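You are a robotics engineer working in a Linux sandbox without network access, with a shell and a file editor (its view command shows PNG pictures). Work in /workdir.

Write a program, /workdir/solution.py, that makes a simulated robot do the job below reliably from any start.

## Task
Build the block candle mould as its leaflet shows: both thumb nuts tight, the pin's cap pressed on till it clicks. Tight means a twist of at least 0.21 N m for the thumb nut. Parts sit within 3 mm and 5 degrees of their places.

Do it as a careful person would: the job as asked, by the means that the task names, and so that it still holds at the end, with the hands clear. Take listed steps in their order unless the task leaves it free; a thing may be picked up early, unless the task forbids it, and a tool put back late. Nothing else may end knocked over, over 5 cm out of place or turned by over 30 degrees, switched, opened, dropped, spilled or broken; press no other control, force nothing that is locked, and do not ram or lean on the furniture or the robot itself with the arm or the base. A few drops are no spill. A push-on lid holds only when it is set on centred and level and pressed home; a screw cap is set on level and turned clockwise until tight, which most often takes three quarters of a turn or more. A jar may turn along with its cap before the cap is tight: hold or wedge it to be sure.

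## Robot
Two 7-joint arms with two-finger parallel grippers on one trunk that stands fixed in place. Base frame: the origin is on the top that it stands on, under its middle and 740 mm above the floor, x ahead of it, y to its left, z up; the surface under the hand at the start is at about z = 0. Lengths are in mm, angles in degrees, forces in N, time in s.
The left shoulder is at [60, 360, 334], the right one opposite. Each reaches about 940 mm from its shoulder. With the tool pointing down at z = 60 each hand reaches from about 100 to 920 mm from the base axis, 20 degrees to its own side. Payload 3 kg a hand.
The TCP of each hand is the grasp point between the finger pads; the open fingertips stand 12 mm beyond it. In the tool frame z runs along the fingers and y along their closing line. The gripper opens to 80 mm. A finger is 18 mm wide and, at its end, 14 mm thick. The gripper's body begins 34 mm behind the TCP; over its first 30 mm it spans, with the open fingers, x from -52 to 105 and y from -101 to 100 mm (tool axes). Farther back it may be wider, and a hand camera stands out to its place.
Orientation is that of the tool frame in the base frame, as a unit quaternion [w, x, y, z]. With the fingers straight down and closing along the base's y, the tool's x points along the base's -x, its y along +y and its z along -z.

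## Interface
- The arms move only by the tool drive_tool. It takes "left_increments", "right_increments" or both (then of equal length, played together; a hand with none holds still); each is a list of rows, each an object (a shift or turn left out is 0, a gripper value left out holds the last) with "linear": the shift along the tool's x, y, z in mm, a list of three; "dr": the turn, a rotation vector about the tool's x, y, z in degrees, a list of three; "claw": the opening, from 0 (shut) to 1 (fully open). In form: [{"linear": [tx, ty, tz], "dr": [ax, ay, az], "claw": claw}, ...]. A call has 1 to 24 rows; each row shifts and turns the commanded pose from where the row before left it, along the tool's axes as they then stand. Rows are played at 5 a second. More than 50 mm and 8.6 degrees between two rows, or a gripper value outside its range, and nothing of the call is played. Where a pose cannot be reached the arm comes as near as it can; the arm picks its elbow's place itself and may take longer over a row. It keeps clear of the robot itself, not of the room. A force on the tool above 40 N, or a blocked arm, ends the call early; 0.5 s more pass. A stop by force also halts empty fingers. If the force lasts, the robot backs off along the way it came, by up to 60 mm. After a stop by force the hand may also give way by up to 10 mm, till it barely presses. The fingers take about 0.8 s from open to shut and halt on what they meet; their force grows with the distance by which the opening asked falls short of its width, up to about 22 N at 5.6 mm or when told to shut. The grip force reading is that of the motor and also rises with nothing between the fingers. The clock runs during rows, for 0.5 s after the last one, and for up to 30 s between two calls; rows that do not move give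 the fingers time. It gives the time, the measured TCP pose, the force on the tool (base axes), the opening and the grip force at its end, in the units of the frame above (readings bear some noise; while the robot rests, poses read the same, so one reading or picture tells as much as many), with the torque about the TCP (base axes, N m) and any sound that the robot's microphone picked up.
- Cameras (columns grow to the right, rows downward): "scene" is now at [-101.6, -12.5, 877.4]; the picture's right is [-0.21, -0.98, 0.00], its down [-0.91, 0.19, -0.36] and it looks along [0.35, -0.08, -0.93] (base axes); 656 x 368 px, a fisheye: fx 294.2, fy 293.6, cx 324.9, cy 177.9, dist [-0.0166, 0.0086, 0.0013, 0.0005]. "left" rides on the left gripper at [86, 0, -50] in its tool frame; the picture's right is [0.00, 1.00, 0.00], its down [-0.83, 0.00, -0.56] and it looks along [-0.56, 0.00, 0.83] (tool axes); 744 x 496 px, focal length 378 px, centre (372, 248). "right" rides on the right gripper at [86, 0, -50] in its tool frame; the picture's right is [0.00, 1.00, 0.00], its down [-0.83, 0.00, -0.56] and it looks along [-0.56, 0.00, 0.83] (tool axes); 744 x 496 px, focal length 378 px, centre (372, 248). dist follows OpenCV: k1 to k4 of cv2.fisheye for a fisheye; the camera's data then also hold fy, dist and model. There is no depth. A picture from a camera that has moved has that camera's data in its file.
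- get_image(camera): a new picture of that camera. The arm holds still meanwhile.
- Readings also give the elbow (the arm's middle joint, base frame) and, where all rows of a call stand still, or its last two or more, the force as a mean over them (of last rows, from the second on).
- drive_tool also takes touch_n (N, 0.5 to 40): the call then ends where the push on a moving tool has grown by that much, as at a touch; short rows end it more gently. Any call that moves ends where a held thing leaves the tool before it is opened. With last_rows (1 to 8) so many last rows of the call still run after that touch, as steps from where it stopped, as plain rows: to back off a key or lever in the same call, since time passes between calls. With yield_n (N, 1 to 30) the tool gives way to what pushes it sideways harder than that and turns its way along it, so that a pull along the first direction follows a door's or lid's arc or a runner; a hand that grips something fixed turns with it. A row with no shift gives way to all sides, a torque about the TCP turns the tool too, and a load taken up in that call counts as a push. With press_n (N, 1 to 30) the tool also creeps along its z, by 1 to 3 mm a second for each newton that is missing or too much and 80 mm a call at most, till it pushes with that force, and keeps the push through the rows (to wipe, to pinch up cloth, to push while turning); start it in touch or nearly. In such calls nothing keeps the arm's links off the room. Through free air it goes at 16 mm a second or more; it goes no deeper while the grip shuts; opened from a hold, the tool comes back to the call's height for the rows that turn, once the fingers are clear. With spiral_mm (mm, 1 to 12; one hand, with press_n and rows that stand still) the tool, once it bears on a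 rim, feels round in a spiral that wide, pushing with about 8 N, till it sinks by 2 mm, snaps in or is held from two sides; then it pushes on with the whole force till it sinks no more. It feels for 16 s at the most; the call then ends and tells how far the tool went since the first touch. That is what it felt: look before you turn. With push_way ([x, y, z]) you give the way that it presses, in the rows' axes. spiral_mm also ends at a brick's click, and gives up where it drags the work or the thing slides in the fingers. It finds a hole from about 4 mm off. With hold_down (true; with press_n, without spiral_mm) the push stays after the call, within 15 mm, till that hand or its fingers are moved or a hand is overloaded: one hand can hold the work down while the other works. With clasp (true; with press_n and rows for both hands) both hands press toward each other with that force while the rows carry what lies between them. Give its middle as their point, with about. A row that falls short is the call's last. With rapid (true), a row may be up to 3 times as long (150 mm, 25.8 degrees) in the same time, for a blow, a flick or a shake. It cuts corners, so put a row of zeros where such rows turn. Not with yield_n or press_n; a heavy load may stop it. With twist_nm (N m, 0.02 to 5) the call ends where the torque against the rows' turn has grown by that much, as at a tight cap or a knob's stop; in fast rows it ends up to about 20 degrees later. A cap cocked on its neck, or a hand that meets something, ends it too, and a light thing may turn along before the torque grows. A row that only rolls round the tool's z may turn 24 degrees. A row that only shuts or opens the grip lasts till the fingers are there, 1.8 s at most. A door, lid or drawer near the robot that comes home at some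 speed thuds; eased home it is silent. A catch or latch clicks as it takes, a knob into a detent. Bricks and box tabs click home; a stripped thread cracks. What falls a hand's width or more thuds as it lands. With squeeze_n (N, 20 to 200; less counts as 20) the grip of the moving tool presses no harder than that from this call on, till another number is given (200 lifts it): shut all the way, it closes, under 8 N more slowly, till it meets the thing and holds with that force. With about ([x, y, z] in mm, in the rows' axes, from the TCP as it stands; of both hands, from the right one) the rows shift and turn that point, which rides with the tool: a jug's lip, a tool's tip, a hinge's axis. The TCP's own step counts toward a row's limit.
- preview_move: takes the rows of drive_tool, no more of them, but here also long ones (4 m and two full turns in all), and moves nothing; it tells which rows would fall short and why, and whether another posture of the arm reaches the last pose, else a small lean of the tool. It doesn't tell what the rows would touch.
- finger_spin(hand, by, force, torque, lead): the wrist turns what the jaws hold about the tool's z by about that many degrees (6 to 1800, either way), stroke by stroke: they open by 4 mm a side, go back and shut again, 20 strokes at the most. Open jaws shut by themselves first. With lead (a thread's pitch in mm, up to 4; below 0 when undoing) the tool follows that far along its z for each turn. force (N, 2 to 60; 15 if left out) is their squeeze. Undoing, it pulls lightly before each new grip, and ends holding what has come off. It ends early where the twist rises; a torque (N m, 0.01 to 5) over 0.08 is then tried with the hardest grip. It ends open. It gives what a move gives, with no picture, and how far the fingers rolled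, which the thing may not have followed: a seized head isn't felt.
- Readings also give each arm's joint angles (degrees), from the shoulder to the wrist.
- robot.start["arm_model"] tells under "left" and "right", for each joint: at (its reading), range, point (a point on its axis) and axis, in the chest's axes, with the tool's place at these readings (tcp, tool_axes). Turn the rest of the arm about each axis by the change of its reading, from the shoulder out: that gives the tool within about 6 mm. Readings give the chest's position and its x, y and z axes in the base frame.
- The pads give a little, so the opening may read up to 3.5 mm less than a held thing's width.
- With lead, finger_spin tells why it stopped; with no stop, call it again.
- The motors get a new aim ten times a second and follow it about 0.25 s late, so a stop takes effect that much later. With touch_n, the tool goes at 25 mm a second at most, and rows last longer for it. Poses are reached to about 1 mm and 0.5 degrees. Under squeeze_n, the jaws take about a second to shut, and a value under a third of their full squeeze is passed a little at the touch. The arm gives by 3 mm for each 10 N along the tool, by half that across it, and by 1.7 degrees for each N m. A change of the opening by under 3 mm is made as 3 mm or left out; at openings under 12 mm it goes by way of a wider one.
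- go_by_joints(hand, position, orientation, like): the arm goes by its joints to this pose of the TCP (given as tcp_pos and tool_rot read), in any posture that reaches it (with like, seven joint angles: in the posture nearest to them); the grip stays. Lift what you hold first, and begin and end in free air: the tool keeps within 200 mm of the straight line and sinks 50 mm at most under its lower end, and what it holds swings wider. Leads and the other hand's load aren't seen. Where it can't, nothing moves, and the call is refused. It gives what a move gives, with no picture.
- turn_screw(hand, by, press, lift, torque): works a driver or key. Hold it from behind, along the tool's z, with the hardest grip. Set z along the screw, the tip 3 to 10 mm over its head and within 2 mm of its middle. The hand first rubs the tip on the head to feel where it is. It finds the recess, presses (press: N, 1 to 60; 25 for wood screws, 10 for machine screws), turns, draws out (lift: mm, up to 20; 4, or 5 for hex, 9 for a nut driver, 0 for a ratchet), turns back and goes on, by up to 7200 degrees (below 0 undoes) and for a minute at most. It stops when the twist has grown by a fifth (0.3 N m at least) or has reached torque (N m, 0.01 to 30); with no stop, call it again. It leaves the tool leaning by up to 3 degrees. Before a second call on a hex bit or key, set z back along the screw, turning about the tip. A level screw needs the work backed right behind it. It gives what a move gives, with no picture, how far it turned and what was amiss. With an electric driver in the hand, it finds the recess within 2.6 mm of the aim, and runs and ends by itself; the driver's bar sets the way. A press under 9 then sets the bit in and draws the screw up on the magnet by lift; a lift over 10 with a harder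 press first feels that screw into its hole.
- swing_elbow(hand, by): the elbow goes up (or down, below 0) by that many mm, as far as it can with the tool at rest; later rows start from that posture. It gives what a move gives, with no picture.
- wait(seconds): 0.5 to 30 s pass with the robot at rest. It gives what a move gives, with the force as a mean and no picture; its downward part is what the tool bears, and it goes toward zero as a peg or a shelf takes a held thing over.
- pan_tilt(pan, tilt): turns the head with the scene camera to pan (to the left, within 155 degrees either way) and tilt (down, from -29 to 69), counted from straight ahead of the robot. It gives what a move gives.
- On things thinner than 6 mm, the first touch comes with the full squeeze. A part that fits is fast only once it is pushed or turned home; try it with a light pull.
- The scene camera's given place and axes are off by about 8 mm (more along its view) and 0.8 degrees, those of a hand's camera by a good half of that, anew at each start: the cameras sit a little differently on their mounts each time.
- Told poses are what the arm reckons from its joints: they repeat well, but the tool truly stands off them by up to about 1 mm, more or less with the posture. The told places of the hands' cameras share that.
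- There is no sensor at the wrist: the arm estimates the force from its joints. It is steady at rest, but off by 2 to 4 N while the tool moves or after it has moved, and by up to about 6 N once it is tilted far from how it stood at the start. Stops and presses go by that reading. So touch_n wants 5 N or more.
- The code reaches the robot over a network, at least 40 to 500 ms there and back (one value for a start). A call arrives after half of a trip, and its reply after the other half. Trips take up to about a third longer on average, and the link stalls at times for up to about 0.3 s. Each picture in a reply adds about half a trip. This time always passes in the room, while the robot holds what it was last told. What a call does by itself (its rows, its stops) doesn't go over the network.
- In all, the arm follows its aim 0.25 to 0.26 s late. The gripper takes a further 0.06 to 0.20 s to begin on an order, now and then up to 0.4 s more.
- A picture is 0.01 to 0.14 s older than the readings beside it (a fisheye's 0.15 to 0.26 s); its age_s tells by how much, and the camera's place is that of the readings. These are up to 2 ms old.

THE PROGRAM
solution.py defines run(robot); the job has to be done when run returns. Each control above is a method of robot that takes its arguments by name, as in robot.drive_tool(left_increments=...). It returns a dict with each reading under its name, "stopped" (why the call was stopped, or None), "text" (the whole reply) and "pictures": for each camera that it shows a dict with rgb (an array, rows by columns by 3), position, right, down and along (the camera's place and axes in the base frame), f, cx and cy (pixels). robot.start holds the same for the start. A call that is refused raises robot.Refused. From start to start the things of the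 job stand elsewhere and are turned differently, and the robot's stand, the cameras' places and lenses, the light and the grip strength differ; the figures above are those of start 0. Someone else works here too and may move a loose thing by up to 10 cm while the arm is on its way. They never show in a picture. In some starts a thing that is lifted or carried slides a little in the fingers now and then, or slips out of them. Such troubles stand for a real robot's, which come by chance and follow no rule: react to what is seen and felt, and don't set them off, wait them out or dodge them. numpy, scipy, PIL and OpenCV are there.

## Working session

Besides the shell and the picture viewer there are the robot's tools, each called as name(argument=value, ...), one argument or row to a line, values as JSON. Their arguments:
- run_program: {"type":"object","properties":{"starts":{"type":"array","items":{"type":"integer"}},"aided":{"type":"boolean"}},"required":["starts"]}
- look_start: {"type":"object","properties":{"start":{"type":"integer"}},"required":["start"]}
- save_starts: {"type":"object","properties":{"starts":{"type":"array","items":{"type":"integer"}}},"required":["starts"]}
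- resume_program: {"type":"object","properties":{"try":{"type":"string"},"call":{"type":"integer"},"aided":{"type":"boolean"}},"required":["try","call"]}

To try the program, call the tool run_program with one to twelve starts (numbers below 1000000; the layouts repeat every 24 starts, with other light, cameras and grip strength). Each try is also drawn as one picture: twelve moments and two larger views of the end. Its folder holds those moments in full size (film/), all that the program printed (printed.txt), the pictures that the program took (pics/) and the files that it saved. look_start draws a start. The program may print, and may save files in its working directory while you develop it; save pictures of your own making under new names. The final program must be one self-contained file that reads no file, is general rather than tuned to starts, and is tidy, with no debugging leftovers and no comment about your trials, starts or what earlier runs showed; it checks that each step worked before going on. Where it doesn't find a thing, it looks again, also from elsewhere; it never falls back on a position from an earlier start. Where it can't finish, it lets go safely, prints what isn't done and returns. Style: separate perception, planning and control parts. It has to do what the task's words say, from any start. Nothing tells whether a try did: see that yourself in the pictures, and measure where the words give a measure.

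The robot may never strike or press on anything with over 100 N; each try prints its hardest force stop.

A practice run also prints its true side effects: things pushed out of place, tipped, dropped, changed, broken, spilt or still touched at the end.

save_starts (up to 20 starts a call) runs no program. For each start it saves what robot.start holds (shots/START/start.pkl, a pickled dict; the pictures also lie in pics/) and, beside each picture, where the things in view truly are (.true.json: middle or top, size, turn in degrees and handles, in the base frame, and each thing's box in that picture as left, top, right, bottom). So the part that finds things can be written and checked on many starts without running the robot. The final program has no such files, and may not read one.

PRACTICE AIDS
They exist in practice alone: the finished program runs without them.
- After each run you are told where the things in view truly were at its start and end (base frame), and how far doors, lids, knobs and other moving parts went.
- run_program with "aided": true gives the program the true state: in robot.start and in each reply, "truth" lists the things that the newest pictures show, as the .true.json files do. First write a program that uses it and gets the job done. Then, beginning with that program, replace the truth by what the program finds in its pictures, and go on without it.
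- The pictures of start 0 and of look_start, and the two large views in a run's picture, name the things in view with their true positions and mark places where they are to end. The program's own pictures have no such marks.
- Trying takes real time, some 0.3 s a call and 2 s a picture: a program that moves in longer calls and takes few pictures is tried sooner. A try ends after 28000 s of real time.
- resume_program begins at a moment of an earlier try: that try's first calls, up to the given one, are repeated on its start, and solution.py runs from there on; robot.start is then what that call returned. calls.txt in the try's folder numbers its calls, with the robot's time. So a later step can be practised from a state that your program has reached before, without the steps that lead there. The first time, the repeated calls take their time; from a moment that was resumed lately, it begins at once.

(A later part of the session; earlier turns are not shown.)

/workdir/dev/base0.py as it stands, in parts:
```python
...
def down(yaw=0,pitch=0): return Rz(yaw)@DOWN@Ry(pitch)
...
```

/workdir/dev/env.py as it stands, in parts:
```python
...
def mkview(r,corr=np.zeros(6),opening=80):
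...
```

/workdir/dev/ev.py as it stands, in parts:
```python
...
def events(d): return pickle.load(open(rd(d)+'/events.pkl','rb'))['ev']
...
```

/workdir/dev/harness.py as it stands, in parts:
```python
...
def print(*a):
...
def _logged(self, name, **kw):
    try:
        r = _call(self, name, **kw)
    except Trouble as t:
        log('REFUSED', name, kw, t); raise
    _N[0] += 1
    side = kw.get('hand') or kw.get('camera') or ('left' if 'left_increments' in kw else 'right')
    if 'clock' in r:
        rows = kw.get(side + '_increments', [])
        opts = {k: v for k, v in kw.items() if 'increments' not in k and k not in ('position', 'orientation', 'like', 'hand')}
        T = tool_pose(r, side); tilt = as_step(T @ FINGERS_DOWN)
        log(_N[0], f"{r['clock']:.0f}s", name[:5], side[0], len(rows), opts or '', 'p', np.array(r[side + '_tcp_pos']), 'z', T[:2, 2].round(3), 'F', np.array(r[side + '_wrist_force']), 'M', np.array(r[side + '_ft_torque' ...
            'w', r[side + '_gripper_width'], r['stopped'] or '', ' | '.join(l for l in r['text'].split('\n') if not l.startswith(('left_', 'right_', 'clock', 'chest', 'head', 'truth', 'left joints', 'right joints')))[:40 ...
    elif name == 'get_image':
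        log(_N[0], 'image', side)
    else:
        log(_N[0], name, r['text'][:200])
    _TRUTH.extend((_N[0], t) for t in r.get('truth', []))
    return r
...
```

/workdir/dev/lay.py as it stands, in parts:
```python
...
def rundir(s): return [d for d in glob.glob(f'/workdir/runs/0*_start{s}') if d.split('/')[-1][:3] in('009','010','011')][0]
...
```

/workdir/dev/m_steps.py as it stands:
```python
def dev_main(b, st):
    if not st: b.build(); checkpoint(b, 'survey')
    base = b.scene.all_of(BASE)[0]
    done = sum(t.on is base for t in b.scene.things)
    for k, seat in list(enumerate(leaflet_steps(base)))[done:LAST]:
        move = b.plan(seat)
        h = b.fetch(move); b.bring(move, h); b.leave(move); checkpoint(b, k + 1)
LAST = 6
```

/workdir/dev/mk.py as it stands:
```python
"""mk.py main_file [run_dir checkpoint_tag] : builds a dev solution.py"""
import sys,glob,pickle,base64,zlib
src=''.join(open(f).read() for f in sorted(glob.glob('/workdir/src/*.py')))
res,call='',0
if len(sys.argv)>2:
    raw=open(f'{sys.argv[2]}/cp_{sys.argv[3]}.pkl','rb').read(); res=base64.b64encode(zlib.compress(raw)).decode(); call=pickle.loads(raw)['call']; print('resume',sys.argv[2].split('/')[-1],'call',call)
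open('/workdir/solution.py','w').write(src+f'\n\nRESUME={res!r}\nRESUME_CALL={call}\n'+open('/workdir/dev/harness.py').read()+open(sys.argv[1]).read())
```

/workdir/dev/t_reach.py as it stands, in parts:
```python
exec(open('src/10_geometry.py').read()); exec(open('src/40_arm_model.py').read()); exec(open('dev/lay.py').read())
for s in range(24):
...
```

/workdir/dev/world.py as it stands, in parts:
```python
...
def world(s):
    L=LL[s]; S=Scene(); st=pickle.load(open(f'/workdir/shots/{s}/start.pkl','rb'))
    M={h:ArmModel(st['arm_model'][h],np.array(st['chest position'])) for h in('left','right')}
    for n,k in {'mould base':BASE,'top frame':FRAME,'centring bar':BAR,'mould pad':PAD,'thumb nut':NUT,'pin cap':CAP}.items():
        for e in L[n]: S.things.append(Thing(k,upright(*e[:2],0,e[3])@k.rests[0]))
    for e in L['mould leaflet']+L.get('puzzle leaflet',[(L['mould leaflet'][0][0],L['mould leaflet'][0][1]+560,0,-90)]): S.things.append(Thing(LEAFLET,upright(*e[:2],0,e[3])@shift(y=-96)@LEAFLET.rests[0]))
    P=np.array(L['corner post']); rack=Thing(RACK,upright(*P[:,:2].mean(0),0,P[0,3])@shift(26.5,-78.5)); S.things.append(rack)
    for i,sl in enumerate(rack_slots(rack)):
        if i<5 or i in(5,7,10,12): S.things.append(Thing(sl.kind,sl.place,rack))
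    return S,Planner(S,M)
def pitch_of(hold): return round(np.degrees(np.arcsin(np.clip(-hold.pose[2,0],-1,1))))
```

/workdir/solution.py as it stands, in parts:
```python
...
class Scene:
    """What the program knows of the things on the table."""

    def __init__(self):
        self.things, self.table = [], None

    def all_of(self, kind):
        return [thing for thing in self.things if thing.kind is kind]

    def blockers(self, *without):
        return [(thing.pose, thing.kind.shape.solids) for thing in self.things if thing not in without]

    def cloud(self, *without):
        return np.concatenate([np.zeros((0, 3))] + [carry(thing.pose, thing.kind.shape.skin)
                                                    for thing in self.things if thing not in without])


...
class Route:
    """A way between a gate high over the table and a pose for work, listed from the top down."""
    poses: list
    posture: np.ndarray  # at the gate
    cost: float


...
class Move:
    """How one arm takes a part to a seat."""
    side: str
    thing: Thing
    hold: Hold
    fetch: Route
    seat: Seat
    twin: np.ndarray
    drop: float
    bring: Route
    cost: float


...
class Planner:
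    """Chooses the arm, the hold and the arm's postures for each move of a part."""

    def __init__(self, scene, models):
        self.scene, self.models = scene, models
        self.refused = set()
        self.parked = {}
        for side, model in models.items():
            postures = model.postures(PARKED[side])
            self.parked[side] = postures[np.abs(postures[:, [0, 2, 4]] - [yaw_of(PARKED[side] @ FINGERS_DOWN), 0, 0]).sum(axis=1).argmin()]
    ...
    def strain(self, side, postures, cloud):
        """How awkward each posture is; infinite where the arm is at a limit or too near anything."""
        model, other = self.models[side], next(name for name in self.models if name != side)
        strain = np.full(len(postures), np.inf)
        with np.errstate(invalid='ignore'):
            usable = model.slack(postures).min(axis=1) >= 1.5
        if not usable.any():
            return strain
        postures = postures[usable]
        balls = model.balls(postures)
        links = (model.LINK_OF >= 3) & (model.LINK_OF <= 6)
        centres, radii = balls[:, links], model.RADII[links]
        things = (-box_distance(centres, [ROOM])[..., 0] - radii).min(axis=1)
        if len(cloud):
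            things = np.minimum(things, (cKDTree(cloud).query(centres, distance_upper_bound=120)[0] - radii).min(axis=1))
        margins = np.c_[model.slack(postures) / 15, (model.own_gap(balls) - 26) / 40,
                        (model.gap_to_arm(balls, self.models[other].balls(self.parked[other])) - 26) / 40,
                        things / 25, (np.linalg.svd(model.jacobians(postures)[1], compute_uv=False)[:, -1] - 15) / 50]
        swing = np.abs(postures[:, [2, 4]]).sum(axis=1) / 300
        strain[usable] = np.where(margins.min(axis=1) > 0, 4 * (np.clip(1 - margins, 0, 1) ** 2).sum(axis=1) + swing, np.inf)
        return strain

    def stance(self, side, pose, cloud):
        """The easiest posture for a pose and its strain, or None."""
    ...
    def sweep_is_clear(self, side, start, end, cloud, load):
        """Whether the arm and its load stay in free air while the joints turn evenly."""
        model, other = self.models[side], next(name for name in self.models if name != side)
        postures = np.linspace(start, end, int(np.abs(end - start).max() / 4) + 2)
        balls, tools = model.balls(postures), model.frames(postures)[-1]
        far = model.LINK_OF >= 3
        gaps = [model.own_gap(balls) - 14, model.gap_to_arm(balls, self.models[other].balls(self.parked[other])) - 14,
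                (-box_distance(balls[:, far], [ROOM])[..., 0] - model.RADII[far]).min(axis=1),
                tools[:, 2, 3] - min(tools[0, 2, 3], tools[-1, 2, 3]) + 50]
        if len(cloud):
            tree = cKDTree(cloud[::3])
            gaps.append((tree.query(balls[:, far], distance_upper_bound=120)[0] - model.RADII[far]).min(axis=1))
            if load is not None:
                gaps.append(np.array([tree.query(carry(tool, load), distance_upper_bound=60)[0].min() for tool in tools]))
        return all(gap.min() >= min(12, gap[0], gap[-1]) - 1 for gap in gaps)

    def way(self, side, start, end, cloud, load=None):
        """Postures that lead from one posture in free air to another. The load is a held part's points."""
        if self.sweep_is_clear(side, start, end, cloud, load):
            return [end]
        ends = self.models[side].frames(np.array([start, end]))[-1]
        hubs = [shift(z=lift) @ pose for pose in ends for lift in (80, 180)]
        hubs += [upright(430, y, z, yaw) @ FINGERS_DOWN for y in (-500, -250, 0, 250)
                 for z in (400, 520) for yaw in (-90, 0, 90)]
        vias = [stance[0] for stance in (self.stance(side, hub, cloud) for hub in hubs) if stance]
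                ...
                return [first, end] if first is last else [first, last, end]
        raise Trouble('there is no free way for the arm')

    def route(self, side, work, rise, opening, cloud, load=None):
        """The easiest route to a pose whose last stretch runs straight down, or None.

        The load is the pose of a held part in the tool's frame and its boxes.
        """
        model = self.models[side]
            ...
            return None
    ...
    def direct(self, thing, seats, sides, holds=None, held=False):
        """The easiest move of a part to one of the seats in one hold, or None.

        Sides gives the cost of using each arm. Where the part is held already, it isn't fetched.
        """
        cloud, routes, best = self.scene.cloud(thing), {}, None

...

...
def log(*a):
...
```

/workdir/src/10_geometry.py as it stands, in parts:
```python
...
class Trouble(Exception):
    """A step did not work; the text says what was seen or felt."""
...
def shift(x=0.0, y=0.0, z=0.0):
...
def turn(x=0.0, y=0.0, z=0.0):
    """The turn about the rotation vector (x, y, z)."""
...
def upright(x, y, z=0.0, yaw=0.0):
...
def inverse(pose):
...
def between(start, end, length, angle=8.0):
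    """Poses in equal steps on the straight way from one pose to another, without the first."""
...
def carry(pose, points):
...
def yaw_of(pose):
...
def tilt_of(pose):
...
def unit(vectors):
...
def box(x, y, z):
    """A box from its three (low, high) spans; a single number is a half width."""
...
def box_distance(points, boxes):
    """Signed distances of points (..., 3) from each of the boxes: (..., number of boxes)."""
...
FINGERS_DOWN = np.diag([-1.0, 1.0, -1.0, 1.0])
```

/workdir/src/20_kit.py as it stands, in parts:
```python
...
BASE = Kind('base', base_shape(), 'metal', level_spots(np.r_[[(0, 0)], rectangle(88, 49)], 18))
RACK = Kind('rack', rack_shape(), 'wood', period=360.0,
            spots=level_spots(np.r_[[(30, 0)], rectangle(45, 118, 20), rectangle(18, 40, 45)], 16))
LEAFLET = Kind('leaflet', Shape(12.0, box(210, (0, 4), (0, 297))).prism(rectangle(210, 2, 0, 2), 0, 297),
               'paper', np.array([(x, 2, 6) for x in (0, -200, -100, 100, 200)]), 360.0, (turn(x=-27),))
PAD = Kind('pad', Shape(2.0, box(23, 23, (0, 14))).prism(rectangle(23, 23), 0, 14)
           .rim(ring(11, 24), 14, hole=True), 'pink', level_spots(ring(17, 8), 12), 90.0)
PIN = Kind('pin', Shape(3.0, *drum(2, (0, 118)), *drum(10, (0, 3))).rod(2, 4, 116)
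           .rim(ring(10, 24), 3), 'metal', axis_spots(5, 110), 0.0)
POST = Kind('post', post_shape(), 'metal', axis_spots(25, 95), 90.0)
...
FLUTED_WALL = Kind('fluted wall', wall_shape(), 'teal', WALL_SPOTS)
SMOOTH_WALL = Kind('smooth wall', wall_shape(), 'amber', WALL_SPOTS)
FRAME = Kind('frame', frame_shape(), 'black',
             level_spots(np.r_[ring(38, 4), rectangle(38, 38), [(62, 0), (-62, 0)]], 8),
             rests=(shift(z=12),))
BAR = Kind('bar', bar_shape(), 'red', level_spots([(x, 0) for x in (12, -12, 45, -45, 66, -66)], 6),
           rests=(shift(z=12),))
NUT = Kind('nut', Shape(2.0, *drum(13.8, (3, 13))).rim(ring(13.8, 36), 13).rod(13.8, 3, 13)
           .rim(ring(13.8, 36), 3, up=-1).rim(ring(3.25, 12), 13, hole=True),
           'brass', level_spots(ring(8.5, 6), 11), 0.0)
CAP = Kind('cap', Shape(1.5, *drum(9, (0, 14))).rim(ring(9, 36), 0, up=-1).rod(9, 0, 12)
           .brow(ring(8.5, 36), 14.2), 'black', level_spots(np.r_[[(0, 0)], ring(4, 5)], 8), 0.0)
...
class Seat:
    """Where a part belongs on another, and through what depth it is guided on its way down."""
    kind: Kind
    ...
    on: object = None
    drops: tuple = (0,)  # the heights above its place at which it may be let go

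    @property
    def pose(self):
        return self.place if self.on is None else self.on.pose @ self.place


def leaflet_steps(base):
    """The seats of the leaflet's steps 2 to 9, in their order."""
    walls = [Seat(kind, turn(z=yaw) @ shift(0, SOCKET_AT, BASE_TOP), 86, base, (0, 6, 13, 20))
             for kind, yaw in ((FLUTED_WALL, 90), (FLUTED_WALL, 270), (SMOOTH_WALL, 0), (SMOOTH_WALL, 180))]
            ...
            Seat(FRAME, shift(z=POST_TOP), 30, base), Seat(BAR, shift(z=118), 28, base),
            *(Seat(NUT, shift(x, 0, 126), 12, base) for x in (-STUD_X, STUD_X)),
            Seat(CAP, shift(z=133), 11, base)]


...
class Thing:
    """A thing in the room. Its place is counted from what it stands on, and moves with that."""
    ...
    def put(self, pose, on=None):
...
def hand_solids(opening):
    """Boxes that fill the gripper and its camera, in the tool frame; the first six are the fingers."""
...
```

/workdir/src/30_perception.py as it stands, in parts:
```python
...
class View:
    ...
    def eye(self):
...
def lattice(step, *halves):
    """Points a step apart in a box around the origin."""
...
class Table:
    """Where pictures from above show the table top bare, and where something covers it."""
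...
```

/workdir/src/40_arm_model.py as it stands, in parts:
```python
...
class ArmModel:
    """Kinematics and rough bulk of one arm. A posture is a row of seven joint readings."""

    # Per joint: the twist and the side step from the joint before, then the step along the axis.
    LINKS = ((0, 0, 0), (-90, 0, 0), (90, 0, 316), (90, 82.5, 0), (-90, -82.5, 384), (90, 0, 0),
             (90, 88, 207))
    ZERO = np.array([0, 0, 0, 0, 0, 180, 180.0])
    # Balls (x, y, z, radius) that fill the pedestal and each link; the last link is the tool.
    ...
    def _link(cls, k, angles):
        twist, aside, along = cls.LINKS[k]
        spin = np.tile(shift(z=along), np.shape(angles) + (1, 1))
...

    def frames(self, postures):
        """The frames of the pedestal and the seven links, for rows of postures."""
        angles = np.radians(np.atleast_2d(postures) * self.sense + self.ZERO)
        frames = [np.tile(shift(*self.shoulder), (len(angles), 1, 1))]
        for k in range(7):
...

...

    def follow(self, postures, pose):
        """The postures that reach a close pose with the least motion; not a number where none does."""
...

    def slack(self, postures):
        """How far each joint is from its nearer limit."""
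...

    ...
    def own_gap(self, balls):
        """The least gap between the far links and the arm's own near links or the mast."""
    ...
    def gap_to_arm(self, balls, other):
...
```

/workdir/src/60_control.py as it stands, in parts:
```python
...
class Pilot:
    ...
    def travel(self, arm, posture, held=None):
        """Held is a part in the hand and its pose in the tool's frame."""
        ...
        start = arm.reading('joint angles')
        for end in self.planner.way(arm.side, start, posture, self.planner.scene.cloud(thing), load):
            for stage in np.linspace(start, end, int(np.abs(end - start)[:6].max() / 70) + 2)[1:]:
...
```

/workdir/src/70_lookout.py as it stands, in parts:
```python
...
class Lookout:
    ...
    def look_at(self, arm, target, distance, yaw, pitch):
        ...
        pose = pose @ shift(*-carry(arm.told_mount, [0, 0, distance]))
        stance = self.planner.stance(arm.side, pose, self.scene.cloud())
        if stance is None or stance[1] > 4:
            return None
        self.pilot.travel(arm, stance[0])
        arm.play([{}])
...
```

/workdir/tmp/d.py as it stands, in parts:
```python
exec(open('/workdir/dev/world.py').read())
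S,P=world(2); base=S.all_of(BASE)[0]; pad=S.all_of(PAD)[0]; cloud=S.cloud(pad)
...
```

```bash
cd /workdir; export OMP_NUM_THREADS=1; python3 - <<'E'
p='src/40_arm_model.py'; s=open(p).read()
s=s.replace('''    LINKS = ((0, 0, 0), (-90, 0, 0), (90, 0, 316), (90, 82.5, 0), (-90, -82.5, 384), (90, 0, 0),
             (90, 88, 207))
''','''    LINKS = [turn(x=twist) @ shift(aside, 0, along) for twist, aside, along in (
        (0, 0, 0), (-90, 0, 0), (90, 0, 316), (90, 82.5, 0), (-90, -82.5, 384), (90, 0, 0), (90, 88, 207))]
''')
a=s.index("        twist, aside, along = cls.LINKS[k]"); b=s.index("    def frames")
s=s[:a]+'''        spin = np.zeros(np.shape(angles) + (4, 4))
        spin[..., 0, 0] = spin[..., 1, 1] = np.cos(angles)
        spin[..., 1, 0] = np.sin(angles)
        spin[..., 0, 1] = -spin[..., 1, 0]
        spin[..., 2, 2] = spin[..., 3, 3] = 1
        return cls.LINKS[k] @ spin

'''+s[b:]
s=s.replace("frames = [np.tile(shift(*self.shoulder), (len(angles), 1, 1))]","frames = [np.broadcast_to(shift(*self.shoulder), (len(angles), 4, 4))]")
a=s.index("    def follow"); b=s.index("    def slack")
s=s[:a]+'''    def follow(self, postures, poses):
        """The postures that lead through close poses with the least motion; not a number where none does."""
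        chain = []
        for pose in poses:
            for _ in range(2):
                now, jacobians = self.jacobians(np.nan_to_num(postures))
                spin = pose[:3, :3] @ now[:, :3, :3].transpose(0, 2, 1)
                error = np.c_[pose[:3, 3] - now[:, :3, 3], 100 * (spin - spin.transpose(0, 2, 1))[:, [2, 0, 1], [1, 2, 0]]]
                across = jacobians.transpose(0, 2, 1)
                change = across @ np.linalg.solve(jacobians @ across + np.eye(6), error[..., None])
                postures = postures + np.degrees(change[..., 0])
            postures = np.where(np.abs(error).max(axis=1, keepdims=True) < 5, postures, np.nan)
            chain.append(postures)
        return np.array(chain)

'''+s[b:]
open(p,'w').write(s)
E
cat > src/50_planner.py <<'E'


class Clutter:
    """Points on the skins of the things that an arm has to keep clear of."""

    def __init__(self, things):
        self.points = np.concatenate([[(0, 0, -999)], *(carry(thing.pose, thing.kind.shape.skin) for thing in things)])
        self.tree = cKDTree(self.points[::3])

    def distance(self, points):
        return np.minimum(self.tree.query(points, distance_upper_bound=150)[0], 150)

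    def near(self, pose, reach):
        """The points within a level reach of a pose."""
        return self.points[np.linalg.norm(self.points[:, :2] - pose[:2, 3], axis=1) < reach]


class Scene:
    """What the program knows of the things on the table."""

    def __init__(self):
        self.things, self.table = [], None

    def all_of(self, kind):
        return [thing for thing in self.things if thing.kind is kind]

    def blockers(self, *without):
        return [(thing.pose, thing.kind.shape.solids) for thing in self.things if thing not in without]

    def clutter(self, *without):
        return Clutter([thing for thing in self.things if thing not in without])


@dataclass(eq=False)
class Route:
    """A way between a gate high over the table and a pose for work, listed from the top down."""
    poses: list
    posture: np.ndarray  # at the gate
    cost: float


@dataclass(eq=False)
class Move:
    """How one arm takes a part to a seat."""
    side: str
    thing: Thing
    hold: Hold
    fetch: Route
    seat: Seat
    twin: np.ndarray
    drop: float
    bring: Route
    cost: float


GATE_HEIGHT = 330.0
ROOM = box((-400, 720), (-1000, 560), (12, 1400))  # the arms stay within this
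PARKED = {'left': upright(300, 370, 540) @ FINGERS_DOWN, 'right': upright(250, -590, 540, -45) @ FINGERS_DOWN}


def gap_to_solids(points, pose, solids):
    """The least distance from some points to each of some boxes at a pose, up to 10 mm."""
    local = (points - pose[:3, 3]) @ pose[:3, :3]
    near = ((local > solids[:, 0].min(axis=0) - 10) & (local < solids[:, 1].max(axis=0) + 10)).all(axis=1)
    return box_distance(local[near], solids).min(axis=0, initial=10)


def hand_is_clear(points, poses, opening):
    solids = hand_solids(opening)
    needed = np.where(np.arange(len(solids)) < 6, 0.8, 4.0)
    for pose in poses:
        lowest = pose[2, 3] + (solids * pose[2, :3]).min(axis=1).sum(axis=1)
        if (lowest < needed).any() or (
                gap_to_solids(points[points[:, 2] > lowest.min() - 5], pose, solids) < needed).any():
            return False
    return True


def opening_for(hold, taking):
    return min(80.0, max(hold.width + (16 if taking else 8), 13))


class Planner:
    """Chooses the arm, the hold and the arm's postures for each move of a part."""

    def __init__(self, scene, models):
        self.scene, self.models = scene, models
        self.refused = set()
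        self.parked = {}
        for side, model in models.items():
            postures = model.postures(PARKED[side])
            plain = [yaw_of(PARKED[side] @ FINGERS_DOWN), 0, 0]
            self.parked[side] = postures[np.abs(postures[:, [0, 2, 4]] - plain).sum(axis=1).argmin()]
        self.other_arm = {side: models[other].balls(self.parked[other])
                          for side, other in itertools.permutations(models)}

    @staticmethod
    def key(side, pose):
        return side, tuple(np.round(pose[:3, 3] / 2)), tuple(np.round(pose[:3, :3].ravel() * 20))

    def gaps(self, side, postures, clutter):
        """For each posture, the arm's gaps to its own body, to the other arm and to the room's things."""
        model = self.models[side]
        balls = model.balls(postures)
        links = (model.LINK_OF >= 3) & (model.LINK_OF <= 6)
        room = np.minimum(-box_distance(balls[:, links], [ROOM])[..., 0], clutter.distance(balls[:, links]))
        return np.c_[model.own_gap(balls), model.gap_to_arm(balls, self.other_arm[side]),
                     (room - model.RADII[links]).min(axis=1)]

    def strain(self, side, postures, clutter):
        """How awkward each posture is; infinite where the arm is at a limit or too near anything."""
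        model, strain = self.models[side], np.full(len(postures), np.inf)
        usable = np.nan_to_num(model.slack(postures).min(axis=1)) >= 1.5
        if usable.any():
            postures = postures[usable]
            agility = np.linalg.svd(model.jacobians(postures)[1], compute_uv=False)[:, -1]
            margins = np.c_[model.slack(postures) / 15, (agility - 15) / 50,
                            (self.gaps(side, postures, clutter) - [26, 26, 0]) / [40, 40, 25]]
            costs = 4 * (np.clip(1 - margins, 0, 1) ** 2).sum(axis=1) + np.abs(postures[:, [2, 4]]).sum(axis=1) / 300
            strain[usable] = np.where(margins.min(axis=1) > 0, costs, np.inf)
        return strain

    def stances(self, side, pose, clutter):
        """The usable postures for a pose, easiest first, and their strains."""
        postures = self.models[side].postures(pose)
        strain = self.strain(side, postures, clutter)
        order = np.argsort(strain)[:np.isfinite(strain).sum()]
        return postures[order], strain[order]

    def sweep_is_clear(self, side, start, end, clutter, load):
        """Whether the arm and its load stay in free air while the joints turn evenly."""
        model = self.models[side]
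        postures = np.linspace(start, end, int(np.abs(end - start).max() / 4) + 2)
        hand, tools = model.LINK_OF == 7, model.frames(postures)[-1]
        gaps = [*(self.gaps(side, postures, clutter) - [14, 14, 0]).T,
                (clutter.distance(model.balls(postures)[:, hand]) - model.RADII[hand]).min(axis=1),
                tools[:, 2, 3] - min(tools[0, 2, 3], tools[-1, 2, 3]) + 50]
        if load is not None:
            gaps.append(clutter.distance([carry(tool, load) for tool in tools]).min(axis=1))
        return all(gap.min() >= min(12, gap[0], gap[-1]) - 1 for gap in gaps)

    def way(self, side, start, end, clutter, load=None):
        """Postures that lead from one posture in free air to another. The load is a held part's points."""
        if self.sweep_is_clear(side, start, end, clutter, load):
            return [end]
        ends = self.models[side].frames(np.array([start, end]))[-1]
        hubs = [shift(z=lift) @ pose for pose in ends for lift in (80, 180)]
        hubs += [upright(430, y, z, yaw) @ FINGERS_DOWN for y in (-500, -250, 0, 250)
                 for z in (400, 520) for yaw in (-90, 0, 90)]
        vias = [via for hub in hubs for via in self.stances(side, hub, clutter)[0][:1]]
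        vias.sort(key=lambda via: np.linalg.norm(via - start) + np.linalg.norm(via - end))
        firsts = [via for via in vias if self.sweep_is_clear(side, start, via, clutter, load)]
        lasts = [via for via in vias if self.sweep_is_clear(side, via, end, clutter, load)]
        for first, last in sorted(itertools.product(firsts, lasts), key=lambda pair: pair[0] is not pair[1]):
            if self.sweep_is_clear(side, first, last, clutter, load):
                return [first, end] if first is last else [first, last, end]
        raise Trouble('there is no free way for the arm')

    def route(self, side, work, rise, opening, clutter, load, limit=np.inf):
        """The easiest route to a pose whose last stretch runs straight down, or None.

        The load is the pose of a held part in the tool's frame and its boxes.
        """
        model, near = self.models[side], clutter.near(work, 300)
        if self.key(side, work) in self.refused or not hand_is_clear(near, [work], opening):
            return None
        starts, strain = self.stances(side, work, clutter)
        if not len(starts) or strain[0] > limit:
            return None
        lifted = between(work, shift(z=rise) @ work, 12)
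        if not hand_is_clear(near, lifted, opening):
            return None
        some = np.unique((np.linspace(0, 1, 20) ** 2 * (len(starts) - 1)).astype(int))
        starts, strain = model.follow(starts[some], lifted[1::2])[-1], strain[some]
        outward, best = unit(np.r_[work[:2, 3] - model.shoulder[:2], 0]), None
        for bow in (0, 45, 90, -45, -90):
            above = shift(*bow * outward) @ shift(z=40) @ lifted[-1]
            corners = [work, lifted[-1], above, shift(z=max(GATE_HEIGHT - above[2, 3], 1)) @ above]
            way = [pose for start, end in zip(corners[1:], corners[2:]) for pose in between(start, end, 28)]
            if hand_is_clear(near, way, opening) and all(
                    gap_to_solids(near, pose @ load[0], load[1]).min() > 3 for pose in way):
                chain = model.follow(starts, way)
                worst = self.strain(side, chain[::-2].reshape(-1, 7), clutter).reshape(-1, len(starts)).max(axis=0)
                costs = strain + 0.3 * worst + abs(bow) / 150
                if costs.min() < (np.inf if best is None else best.cost):
                    best = Route(corners[::-1], chain[-1][costs.argmin()], costs.min())
                if costs.min() < strain[0] + 1:
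                    break
        return best

    def direct(self, thing, seats, sides, holds=None, fetched=True):
        """The easiest move of a part to one of the seats in one hold, or None.

        Sides gives the cost of using each arm. A part that isn't fetched is in the hand already.
        """
        clutter, routes, best = self.scene.clutter(thing), {}, None

        def route(side, work, rise, opening, hold, limit):
            key = self.key(side, work), opening
            if key not in routes:
                load = inverse(hold.pose), thing.kind.shape.solids
                routes[key] = self.route(side, work, rise, opening, clutter, load, limit)
            return routes[key]

        options = itertools.product(sides, holds or thing.kind.holds)
        for side, hold in sorted(options, key=lambda option: sides[option[0]] + option[1].cost):
            spent = sides[side] + hold.cost
            limit = np.inf if best is None else best.cost - spent - 0.8
            if limit < 0:
                break
            ends = list(self.ends(seats, hold, clutter))
            fetch = Route([], None, 0.0)
            if ends and fetched:
                fetch = route(side, thing.pose @ hold.pose, 20, opening_for(hold, True), hold, 2 * limit)
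            for seat, twin, drop, work in ends if fetch else ():
                bring = route(side, work, seat.depth - drop + 22, opening_for(hold, False), hold, limit)
                cost = np.inf if bring is None else spent + 0.5 * fetch.cost + bring.cost + drop / 25
                if cost < (np.inf if best is None else best.cost):
                    best = Move(side, thing, hold, fetch, seat, twin, drop, bring, cost)
        return best

    @staticmethod
    def ends(seats, hold, clutter):
        """The ways in which the hand has room to set a part on a seat: with the least drop for each twin."""
        for seat in seats:
            near = clutter.near(seat.pose, 300)
            for twin in seat.kind.twins if seat.takes(hold) else ():
                for drop in seat.drops:
                    work = shift(z=drop) @ seat.pose @ twin @ hold.pose
                    if hand_is_clear(near, [work], opening_for(hold, False)):
                        yield seat, twin, drop, work
                        break

    def free_spots(self, thing):
        """Seats for a part on bare table, those with most room for the arms first."""
        clutter = self.scene.clutter(thing)
        radius = np.linalg.norm(thing.kind.shape.corners[:, :2], axis=1).max()
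        spots = lattice(20, 180, 500, 0) + [320, -200, 0]
        spots = spots[(self.scene.table.room(spots) > radius + 8) & (clutter.distance(spots) > radius + 15)]
        reach = np.linalg.norm(spots[:, :2] - self.models['right'].shoulder[:2], axis=1)
        merit = clutter.distance(spots + [0, 0, 90]) + np.minimum(clutter.distance(spots), 70) - np.maximum(np.abs(reach - 440) - 130, 0)
        chosen = []
        for spot in spots[np.argsort(-merit)]:
            if len(chosen) < 8 and all(np.linalg.norm(spot - other) > 60 for other in chosen):
                chosen.append(spot)
        return [Seat(thing.kind, upright(*spot, yaw), 0) for spot in chosen
                for yaw in np.arange(0, thing.kind.period or 1, 45)]

    def relay(self, thing, seats, sides):
        """A move that sets a part down where a direct move can take it to one of the seats, or None."""
        best, place = None, (thing.place, thing.on)
        for spot in self.free_spots(thing):
            thing.put(spot.pose)
            second = self.direct(thing, seats, sides)
            thing.place, thing.on = place
            first = second and self.direct(thing, [spot], sides)
            if first:
                first.cost += second.cost + 3
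                if best is None or first.cost < best.cost:
                    best = first
                if second.cost < 5:
                    break
        return best

    def move(self, things, seats, sides):
        """The next move toward having one of some parts on one of some seats, or None."""
        moves = [self.direct(thing, seats, sides) for thing in things]
        if not any(move and move.cost < 9 for move in moves):
            moves += [self.relay(thing, seats, sides) for thing in things]
        return min(filter(None, moves), key=lambda move: move.cost, default=None)
E
python3 - <<'E'
p='src/20_kit.py'; s=open(p).read()
s=s.replace('''    drops: tuple = (0,)  # the heights above its place at which it may be let go

    @property
    def pose(self):
        return self.place if self.on is None else self.on.pose @ self.place
''','''    drops: tuple = (0,)  # the heights above its place at which it may be let go
    lean: float = 90.0  # how far the hand may lean there

    @property
    def pose(self):
        return self.place if self.on is None else self.on.pose @ self.place

    def takes(self, hold):
        return tilt_of(hold.pose @ FINGERS_DOWN) <= self.lean
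''')
s=s.replace("shift(x, 0, 126), 12, base)","shift(x, 0, 126), 12, base, lean=6)")
open(p,'w').write(s)
p='src/60_control.py'; s=open(p).read()
s=s.replace("scene.cloud(thing)","scene.clutter(thing)")
open(p,'w').write(s)
p='src/70_lookout.py'; s=open(p).read()
s=s.replace('''        stance = self.planner.stance(arm.side, pose, self.scene.cloud())
        if stance is None or stance[1] > 4:
            return None
        self.pilot.travel(arm, stance[0])''','''        postures, strain = self.planner.stances(arm.side, pose, self.scene.clutter())
        if not len(postures) or strain[0] > 4:
            return None
        self.pilot.travel(arm, postures[0])''')
open(p,'w').write(s)
s=open('dev/world.py').read()
s=s.replace("    return S,Planner(S,M)","    S.table=Table([mkview(pickle.load(open(rundir(s)+f'/{o}.pkl','rb'))[0]) for o in('o1','o2')])\n    return S,Planner(S,M)")
open('dev/world.py','w').write(s)
E
cat > dev/t_plan.py <<'E'
exec(open('/workdir/dev/world.py').read())
def show(m): return f'{m.side[0]}{-pitch_of(m.hold) or ""}'+(f'd{m.drop}' if m.drop else '')+f'({m.cost:.0f})'
for s in map(int,sys.argv[1:]):
    S,P=world(s); base=S.all_of(BASE)[0]; row=f'{s:2d}'; t=time.time()
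    for seat in leaflet_steps(base):
        ths=[x for x in S.all_of(seat.kind) if x.on is not base]; row+=f' {seat.kind.name[:2]}:'
        for k in range(3):
            m=P.move(ths[:1] if seat.kind is POST else ths,[seat],{'right':0,'left':1.5})
            if not m: row+='NONE'; th=ths[0]; break
            row+=show(m); th=m.thing
            if m.seat is seat: break
            th.put(m.seat.pose@m.twin); row+='>'
        th.place,th.on=seat.place,base
    print(row,round(time.time()-t),flush=True)
E
(timeout 560 python3 dev/t_plan.py 0 1 2 3 4 5 6 7 8 9 10 11 > tmp/a.txt 2>&1 &  timeout 560 python3 dev/t_plan.py 12 13 14 15 16 17 18 19 20 21 22 23 > tmp/b.txt 2>&1; wait); cat tmp/a.txt tmp/b.txt
```

```text
 0 pa:r30(7) pi:l(2) po:l(4) po:l(3) po:r12(2) po:l(2) fl:ld13(3) fl:ld13(3) sm:ld13(3) sm:l38d6(7) fr:l(2) ba:l(3) nu:l(2) nu:r-25(8)>l(2) ca:l(2) 66
 1 pa:r30(4) pi:r(1) po:r(4) po:r(1) po:r(1) po:r(1) fl:r-12d13(3) fl:r12d13(3) sm:r-25d13(3) sm:r-25d13(4) fr:r(1) ba:r(1) nu:r(7)>l(3) nu:r(1) ca:r(2) 54
 2 pa:r30(4) pi:r(0) po:r(1) po:r(0) po:r(1) po:r(1) fl:rd13(1) fl:rd13(1) sm:rd13(1) sm:rd13(1) fr:r(1) ba:r(2) nu:l(2) nu:r-12(5)>r(0) ca:l(2) 15
 3 pa:r30(5) pi:r(0) po:r(1) po:r(0) po:r(1) po:r(1) fl:rd13(1) fl:rd13(1) sm:rd13(1) sm:rd13(2) fr:r(1) ba:r(1) nu:r(1) nu:l(2) ca:NONE 66
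 4 pa:r30(3) pi:r-12(2) po:l(2) po:NONE po:r(2) po:r(2) fl:ld13(3) fl:r-25d13(3) sm:r-25(4) sm:l-12d13(5) fr:r(2) ba:r-12(5) nu:r(5) nu:NONE ca:r-12(2) 116
 5 pa:r30(4) pi:r(2) po:r12(2) po:l(2) po:r(1) po:r(1) fl:rd13(2) fl:r12d13(2) sm:rd13(1) sm:r-12d13(4) fr:r(1) ba:r(3) nu:r(1) nu:NONE ca:l(2) 56
 6 pa:r30(3) pi:r(0) po:r(1) po:r(1) po:r(0) po:r(1) fl:rd13(1) fl:rd13(1) sm:rd13(1) sm:rd13(3) fr:r(0) ba:r(1) nu:l(2) nu:l(2) ca:l-12(3) 13
 7 pa:r30(7) pi:r(2) po:l12(3) po:r(1) po:r(1) po:l(2) fl:r-12d13(4) fl:rd13(1) sm:rd13(2) sm:r12d13(3) fr:r(1) ba:l(2) nu:l-12(8)>l(2) nu:r-25(7)>r(0) ca:r(2) 54
 8 pa:r30(4) pi:r(1) po:r(1) po:l(3) po:r(1) po:r(1) fl:rd13(1) fl:rd13(2) sm:rd13(1) sm:rd13(3) fr:r(1) ba:l(3) nu:l(3) nu:r12(9)>r(5) ca:r(1) 16
 9 pa:r30(4) pi:r(0) po:r(0) po:r(1) po:r(1) po:r(0) fl:rd13(1) fl:rd13(1) sm:rd13(1) sm:rd13(1) fr:r(0) ba:r(1) nu:r(1) nu:l-25(10)>r(1) ca:r-25(3) 13
10 pa:NONE pi:r(2) po:r(2) po:l(3) po:r(2) po:r(1) fl:rd13(2) fl:r12d13(3) sm:r12d13(2) sm:ld13(3) fr:r(1) ba:r(2) nu:r(1) nu:NONE ca:r25(3) 65
12 pa:NONE pi:r(1) po:r(1) po:r(1) po:l(2) po:l(2) fl:rd13(2) fl:rd13(2) sm:ld13(2) sm:rd13(3) fr:r(1) ba:r(1) nu:r(3) nu:l(3) ca:r(2) 45
13 pa:l30(5) pi:r(1) po:l12(5) po:r(1) po:r(1) po:r(2) fl:r-12d13(2) fl:rd13(1) sm:rd13(1) sm:r-12d13(3) fr:r(1) ba:l(2) nu:l(2) nu:r-25(7)>r(1) ca:NONE 83
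14 pa:r30(4) pi:r(0) po:r(1) po:r(1) po:r(1) po:r(0) fl:rd13(1) fl:rd13(1) sm:rd13(1) sm:rd13(1) fr:r(1) ba:r(1) nu:l(2) nu:r38(10)>r(1) ca:l(2) 19
15 pa:NONE pi:r12(2) po:l(2) po:l(3) po:r12(2) po:r(1) fl:r12d13(3) fl:r25d13(3) sm:r-12d13(3) sm:ld13(3) fr:r(2) ba:r(3) nu:r(2) nu:NONE ca:r-12(3) 77
16 pa:r30(4) pi:r(1) po:r(2) po:l(2) po:r(1) po:r(1) fl:rd13(1) fl:rd13(2) sm:rd13(1) sm:r12d13(3) fr:r(1) ba:r(2) nu:r(0) nu:l(4) ca:r(2) 9
17 pa:r30(3) pi:r(1) po:r(1) po:r(2) po:r(1) po:r(1) fl:rd13(1) fl:rd13(2) sm:rd13(1) sm:rd13(1) fr:r(1) ba:r(2) nu:r(2) nu:l-25(11)>r(3) ca:l(2) 20
18 pa:r30(4) pi:r(1) po:r(2) po:r(1) po:r(1) po:l(2) fl:rd13(4) fl:rd13(1) sm:rd13(2) sm:rd13(2) fr:r(1) ba:r(2) nu:r38(10)>l(2) nu:NONE ca:r(1) 136
19 pa:r30(3) pi:r(0) po:r(1) po:r(1) po:r(1) po:r(1) fl:rd13(1) fl:rd13(1) sm:rd13(1) sm:rd13(2) fr:r(1) ba:r(2) nu:r(4) nu:r-25(8)>r(0) ca:l(2) 17
20 pa:r30(4) pi:r25(3) po:r-12(2) po:l(3) po:r25(4) po:r(2) fl:r-12d13(4) fl:l-12d13(4) sm:r-25(3) sm:ld13(3) fr:r(1) ba:r-12(3) nu:r(1) nu:NONE ca:r-25(3) 48
21 pa:NONE pi:r12(2) po:r(1) po:l(2) po:r25(4) po:r(1) fl:rd13(2) fl:l-12d13(3) sm:r-25d13(3) sm:ld13(3) fr:r(1) ba:r(2) nu:r(1) nu:r(10)>l(4) ca:r-25(3) 66
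22 pa:r30(3) pi:r(1) po:r(1) po:r(1) po:r(2) po:l(2) fl:rd13(2) fl:rd13(1) sm:r12d13(3) sm:rd13(2) fr:r(1) ba:r(2) nu:l(2) nu:r-25(8)>r(1) ca:r(1) 19
23 pa:r30(3) pi:r(1) po:r(1) po:r(1) po:r(0) po:r(0) fl:rd13(1) fl:rd13(1) sm:rd13(1) sm:rd13(1) fr:r(1) ba:r(2) nu:r(0) nu:r(1) ca:r-12(1) 7
```

```bash
cd /workdir
python3 dev/mk.py dev/m_steps.py runs/013_start2 survey
```

```text
resume 013_start2 call 37
```

resume_program(
  try="013_start2",
  call=37,
  aided=true,
)

```text
start 2: the program ran to its end; ended at 55 s after 1 calls; force stops 0; side effects: none; picture: runs/014_start2/film.png
truly, at the start (base frame, mm): mould base middle [385.0, -112.0, 69.0], turned 91.0 degrees; mould pad middle [167.0, -217.0, 7.0], turned -82.0 degrees; corner post middle [456.0, 151.0, 55.0], turned -86.0 degrees; corner post middle [460.0, 101.0, 55.0], turned -86.0 degrees; corner post middle [406.0, 147.0, 55.0], turned -86.0 degrees; corner post middle [410.0, 97.0, 55.0], turned -86.0 degrees; fluted mould wall middle [359.0, 118.0, 48.0], turned -86.0 degrees; fluted mould wall middle [321.0, 115.0, 48.0], turned -86.0 degrees; smooth mould wall middle [283.0, 112.0, 48.0], turned -86.0 degrees; smooth mould wall middle [245.0, 110.0, 48.0], turned -86.0 degrees; top frame middle [393.0, -332.0, 17.0], turned -80.0 degrees; centring bar middle [306.0, -347.0, 16.0], turned -80.0 degrees; thumb nut middle [156.0, -146.0, 7.0], turned -146.0 degrees; thumb nut middle [284.0, -118.0, 7.0], turned -96.0 degrees; mould leaflet middle [628.0, -55.0, 133.0], turned -92.0 degrees; light switch rocker middle [785.0, -250.0, 453.0], turned to 7.0 degrees (shut -7.0, open 7.0)
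truly, at the end (base frame, mm): mould base middle [385.0, -112.0, 69.0], turned 91.0 degrees; mould pad middle [167.0, -217.0, 7.0], turned -82.0 degrees; wick pin middle [439.0, 48.0, 64.0], turned 94.0 degrees; corner post middle [456.0, 151.0, 55.0], turned -86.0 degrees; corner post middle [460.0, 101.0, 55.0], turned -86.0 degrees; corner post middle [406.0, 147.0, 55.0], turned -86.0 degrees; corner post middle [410.0, 97.0, 55.0], turned -86.0 degrees; fluted mould wall middle [359.0, 118.0, 48.0], turned -86.0 degrees; fluted mould wall middle [321.0, 115.0, 48.0], turned -86.0 degrees; smooth mould wall middle [283.0, 112.0, 48.0], turned -86.0 degrees; smooth mould wall middle [245.0, 110.0, 48.0], turned -86.0 degrees; top frame middle [393.0, -332.0, 17.0], turned -80.0 degrees; centring bar middle [306.0, -347.0, 16.0], turned -80.0 degrees; thumb nut middle [156.0, -146.0, 7.0], turned -146.0 degrees; thumb nut middle [284.0, -118.0, 7.0], turned -96.0 degrees; pin cap middle [231.0, -212.0, 8.0], turned -80.0 degrees
truly, parts that move: light switch rocker turns from -7 (shut) to 7 (open) degrees: 7 at the start, 7 to 7 on the way, 7 at the end
plan pad right [15.    0.   19.39] 30 0 4.1
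Traceback (most recent call last):
  File "solution.py", line 1442, in run
    dev_main(b, st)
    ~~~~~~~~^^^^^^^
  File "solution.py", line 1453, in dev_main
    h = b.fetch(move); b.bring(move, h); b.leave(move); checkpoint(b, k + 1)
  File "solution.py", line 1293, in fetch
    self.pilot.travel(arm, move.fetch.posture)
    ~~~~~~~~~~~~~~~~~^^^^^^^^^^^^^^^^^^^^^^^^^
  File "solution.py", line 1184, in travel
    for end in self.planner.way(arm.side, start, posture, self.planner.scene.clutter(thing), load):
               ~~~~~~~~~~~~~~~~^^^^^^^^^^^^^^^^^^^^^^^^^^^^^^^^^^^^^^^^^^^^^^^^^^^^^^^^^^^^^^^^^^^
  File "solution.py", line 955, in way
    raise Trouble('there is no free way for the arm')
<run_path>.Trouble: there is no free way for the arm
```

```bash
cd /workdir; export OMP_NUM_THREADS=1; cat >> dev/world.py <<'E'
KINDS = {k.name: k for k in (BASE, RACK, LEAFLET, PAD, PIN, POST, FLUTED_WALL, SMOOTH_WALL, FRAME, BAR, NUT, CAP)}
def fromcp(d,tag):
    st=pickle.load(open(glob.glob(f'/workdir/runs/{d}*')[0]+f'/cp_{tag}.pkl','rb')); S=Scene(); s0=st['start']
    S.things=[Thing(KINDS[n],p) for n,p,_ in st['things']]
    for t,(_,_,on) in zip(S.things,st['things']): t.on=None if on is None else S.things[on]
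    S.table=Table.__new__(Table); S.table._room=st['room'].astype(float)
    return S,Planner(S,{h:ArmModel(s0['arm_model'][h],np.array(s0['chest position'])) for h in('left','right')})
E
cat > tmp/d.py <<'E'
exec(open('/workdir/dev/world.py').read())
S,P=fromcp('013','survey'); base=S.all_of(BASE)[0]
m=P.direct(S.all_of(PAD)[0],[leaflet_steps(base)[0]],{'right':0})
print(m.fetch.posture,m.fetch.cost,m.bring.posture,[p[:3,3] for p in m.fetch.poses],m.fetch.poses[0][:3,2])
a=P.parked['right']; print(a); ps=np.linspace(a,m.fetch.posture,12); print(np.c_[P.gaps('right',ps,S.clutter()),P.models['right'].frames(ps)[-1][:,:3,3]])
po,st=P.stances('right',m.fetch.poses[-1],S.clutter(m.thing)); print(np.c_[po,st][::4])
E
python3 tmp/d.py
```

```text
[-68.84  84.53 122.46 152.8  -27.89 102.74  86.29] 1.8715147882607568 [ 27.03  -5.38   2.41 123.29  13.86  89.09  24.67] [array([ 209.39, -180.88,  330.  ]), array([ 209.39, -180.88,   79.18]), array([ 180.58, -215.45,   39.18]), array([ 180.58, -215.45,   19.18])] [-0.5  -0.07 -0.87]
[-47.71 -44.14  -1.61 127.08  -1.13  97.05  -4.  ]
[[ 140.38  415.85   94.    250.   -590.    540.  ]
 [ 180.69  455.56   94.    302.37 -577.14  456.58]
 [ 209.54  491.95   94.    331.47 -549.99  370.63]
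 [ 182.97  493.87   94.    339.74 -508.7   292.55]
 [ 158.16  495.83   94.    331.72 -456.01  230.57]
 [ 136.12  497.83   94.    313.   -396.62  189.87]
 [ 117.91  499.87   94.    289.11 -336.19  172.33]
 [ 104.49  478.53   81.22  264.75 -280.44  176.82]
 [  96.38  410.96   94.    243.28 -234.25  199.92]
 [  92.11  360.08   94.    226.65 -201.2   236.75]
 [  77.18  335.87   94.    215.48 -183.25  281.87]
 [  65.26  339.34   94.    209.39 -180.88  330.  ]]
[[-73.82  77.25  62.25 165.68 -83.13  76.04  76.     1.28]
 [-57.15  48.73  60.1  167.48 -66.29  46.92  68.5    1.7 ]
 [104.2   19.85 -49.97 168.14  61.48  41.78 -16.5    1.87]
 [-75.8  -19.85 130.03 168.14  61.48  41.78 -16.5    2.13]
 [-84.3  -16.74 136.9  168.68  57.56  38.37 -14.     2.34]
 [-93.79 -14.42 144.87 169.19  53.75  35.58 -11.5    2.56]
 [125.76  37.31 -64.88 166.4   74.93  59.49 -24.     2.83]
 [-36.39  27.11  53.12 171.32 -35.85  27.36  48.5    3.07]
 [-34.32  25.67  52.48 171.67 -32.16  26.34  46.     3.25]
 [133.57  50.37 -68.32 165.78  81.53  72.47 -26.5    4.74]]
```

```bash
cd /workdir; export OMP_NUM_THREADS=1; python3 - <<'E'
p='src/50_planner.py'; s=open(p).read()
a=s.index("        ends = self.models[side].frames(np.array([start, end]))[-1]"); b=s.index("        raise Trouble('there is no free way")
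s=s[:a]+'''        chance = np.random.default_rng(0)
        for spread in (20, 35, 55):
            vias = start + chance.uniform(0.2, 0.8, (1500, 1)) * (end - start) + chance.normal(0, spread, (1500, 7))
            tools = self.models[side].frames(vias)[-1]
            vias = vias[(tools[:, 2, 3] > GATE_HEIGHT) & (tools[:, 2, 2] < -0.4)]
            vias = vias[self.strain(side, vias, clutter) < 5]
            vias = sorted(vias, key=lambda via: np.linalg.norm(via - start) + np.linalg.norm(via - end))[:30]
            firsts = [via for via in vias if self.sweep_is_clear(side, start, via, clutter, load)]
            lasts = [via for via in vias if self.sweep_is_clear(side, via, end, clutter, load)]
            for first, last in sorted(itertools.product(firsts, lasts), key=lambda pair: pair[0] is not pair[1]):
                if self.sweep_is_clear(side, first, last, clutter, load):
                    return [first, end] if first is last else [first, last, end]
'''+s[b:]
s=s.replace("tools[:, 2, 3] - min(tools[0, 2, 3], tools[-1, 2, 3]) + 50]","tools[:, 2, 3] - GATE_HEIGHT + 60]")
open(p,'w').write(s)
s=open('dev/harness.py').read()
s=s.replace("            'w', r[side + '_gripper_width'],","            'w', r[side + '_gripper_width'], np.round(r[side + '_joint angles']).astype(int) if len(rows) > 6 or name[0] == 'g' else '',")
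open('dev/harness.py','w').write(s)
E
cat >> tmp/d.py <<'E'
t=time.time(); print(P.way('right',a,m.fetch.posture,S.clutter()),P.way('right',m.fetch.posture,m.bring.posture,S.clutter()),time.time()-t)
E
python3 tmp/d.py | tail -1; python3 dev/mk.py dev/m_steps.py runs/013_start2 survey
```

```text
[array([-58.23,  -9.22,  71.55, 122.38, -18.22,  97.99,  40.63]), array([-52.32,  42.47,  96.44, 125.59,  -1.63, 109.19,  45.  ]), array([-68.84,  84.53, 122.46, 152.8 , -27.89, 102.74,  86.29])] [array([-27.15,  18.4 ,  90.84, 108.99, -18.6 , 112.2 ,  69.26]), array([ 27.03,  -5.38,   2.41, 123.29,  13.86,  89.09,  24.67])] 0.43427610397338867
resume 013_start2 call 37
```

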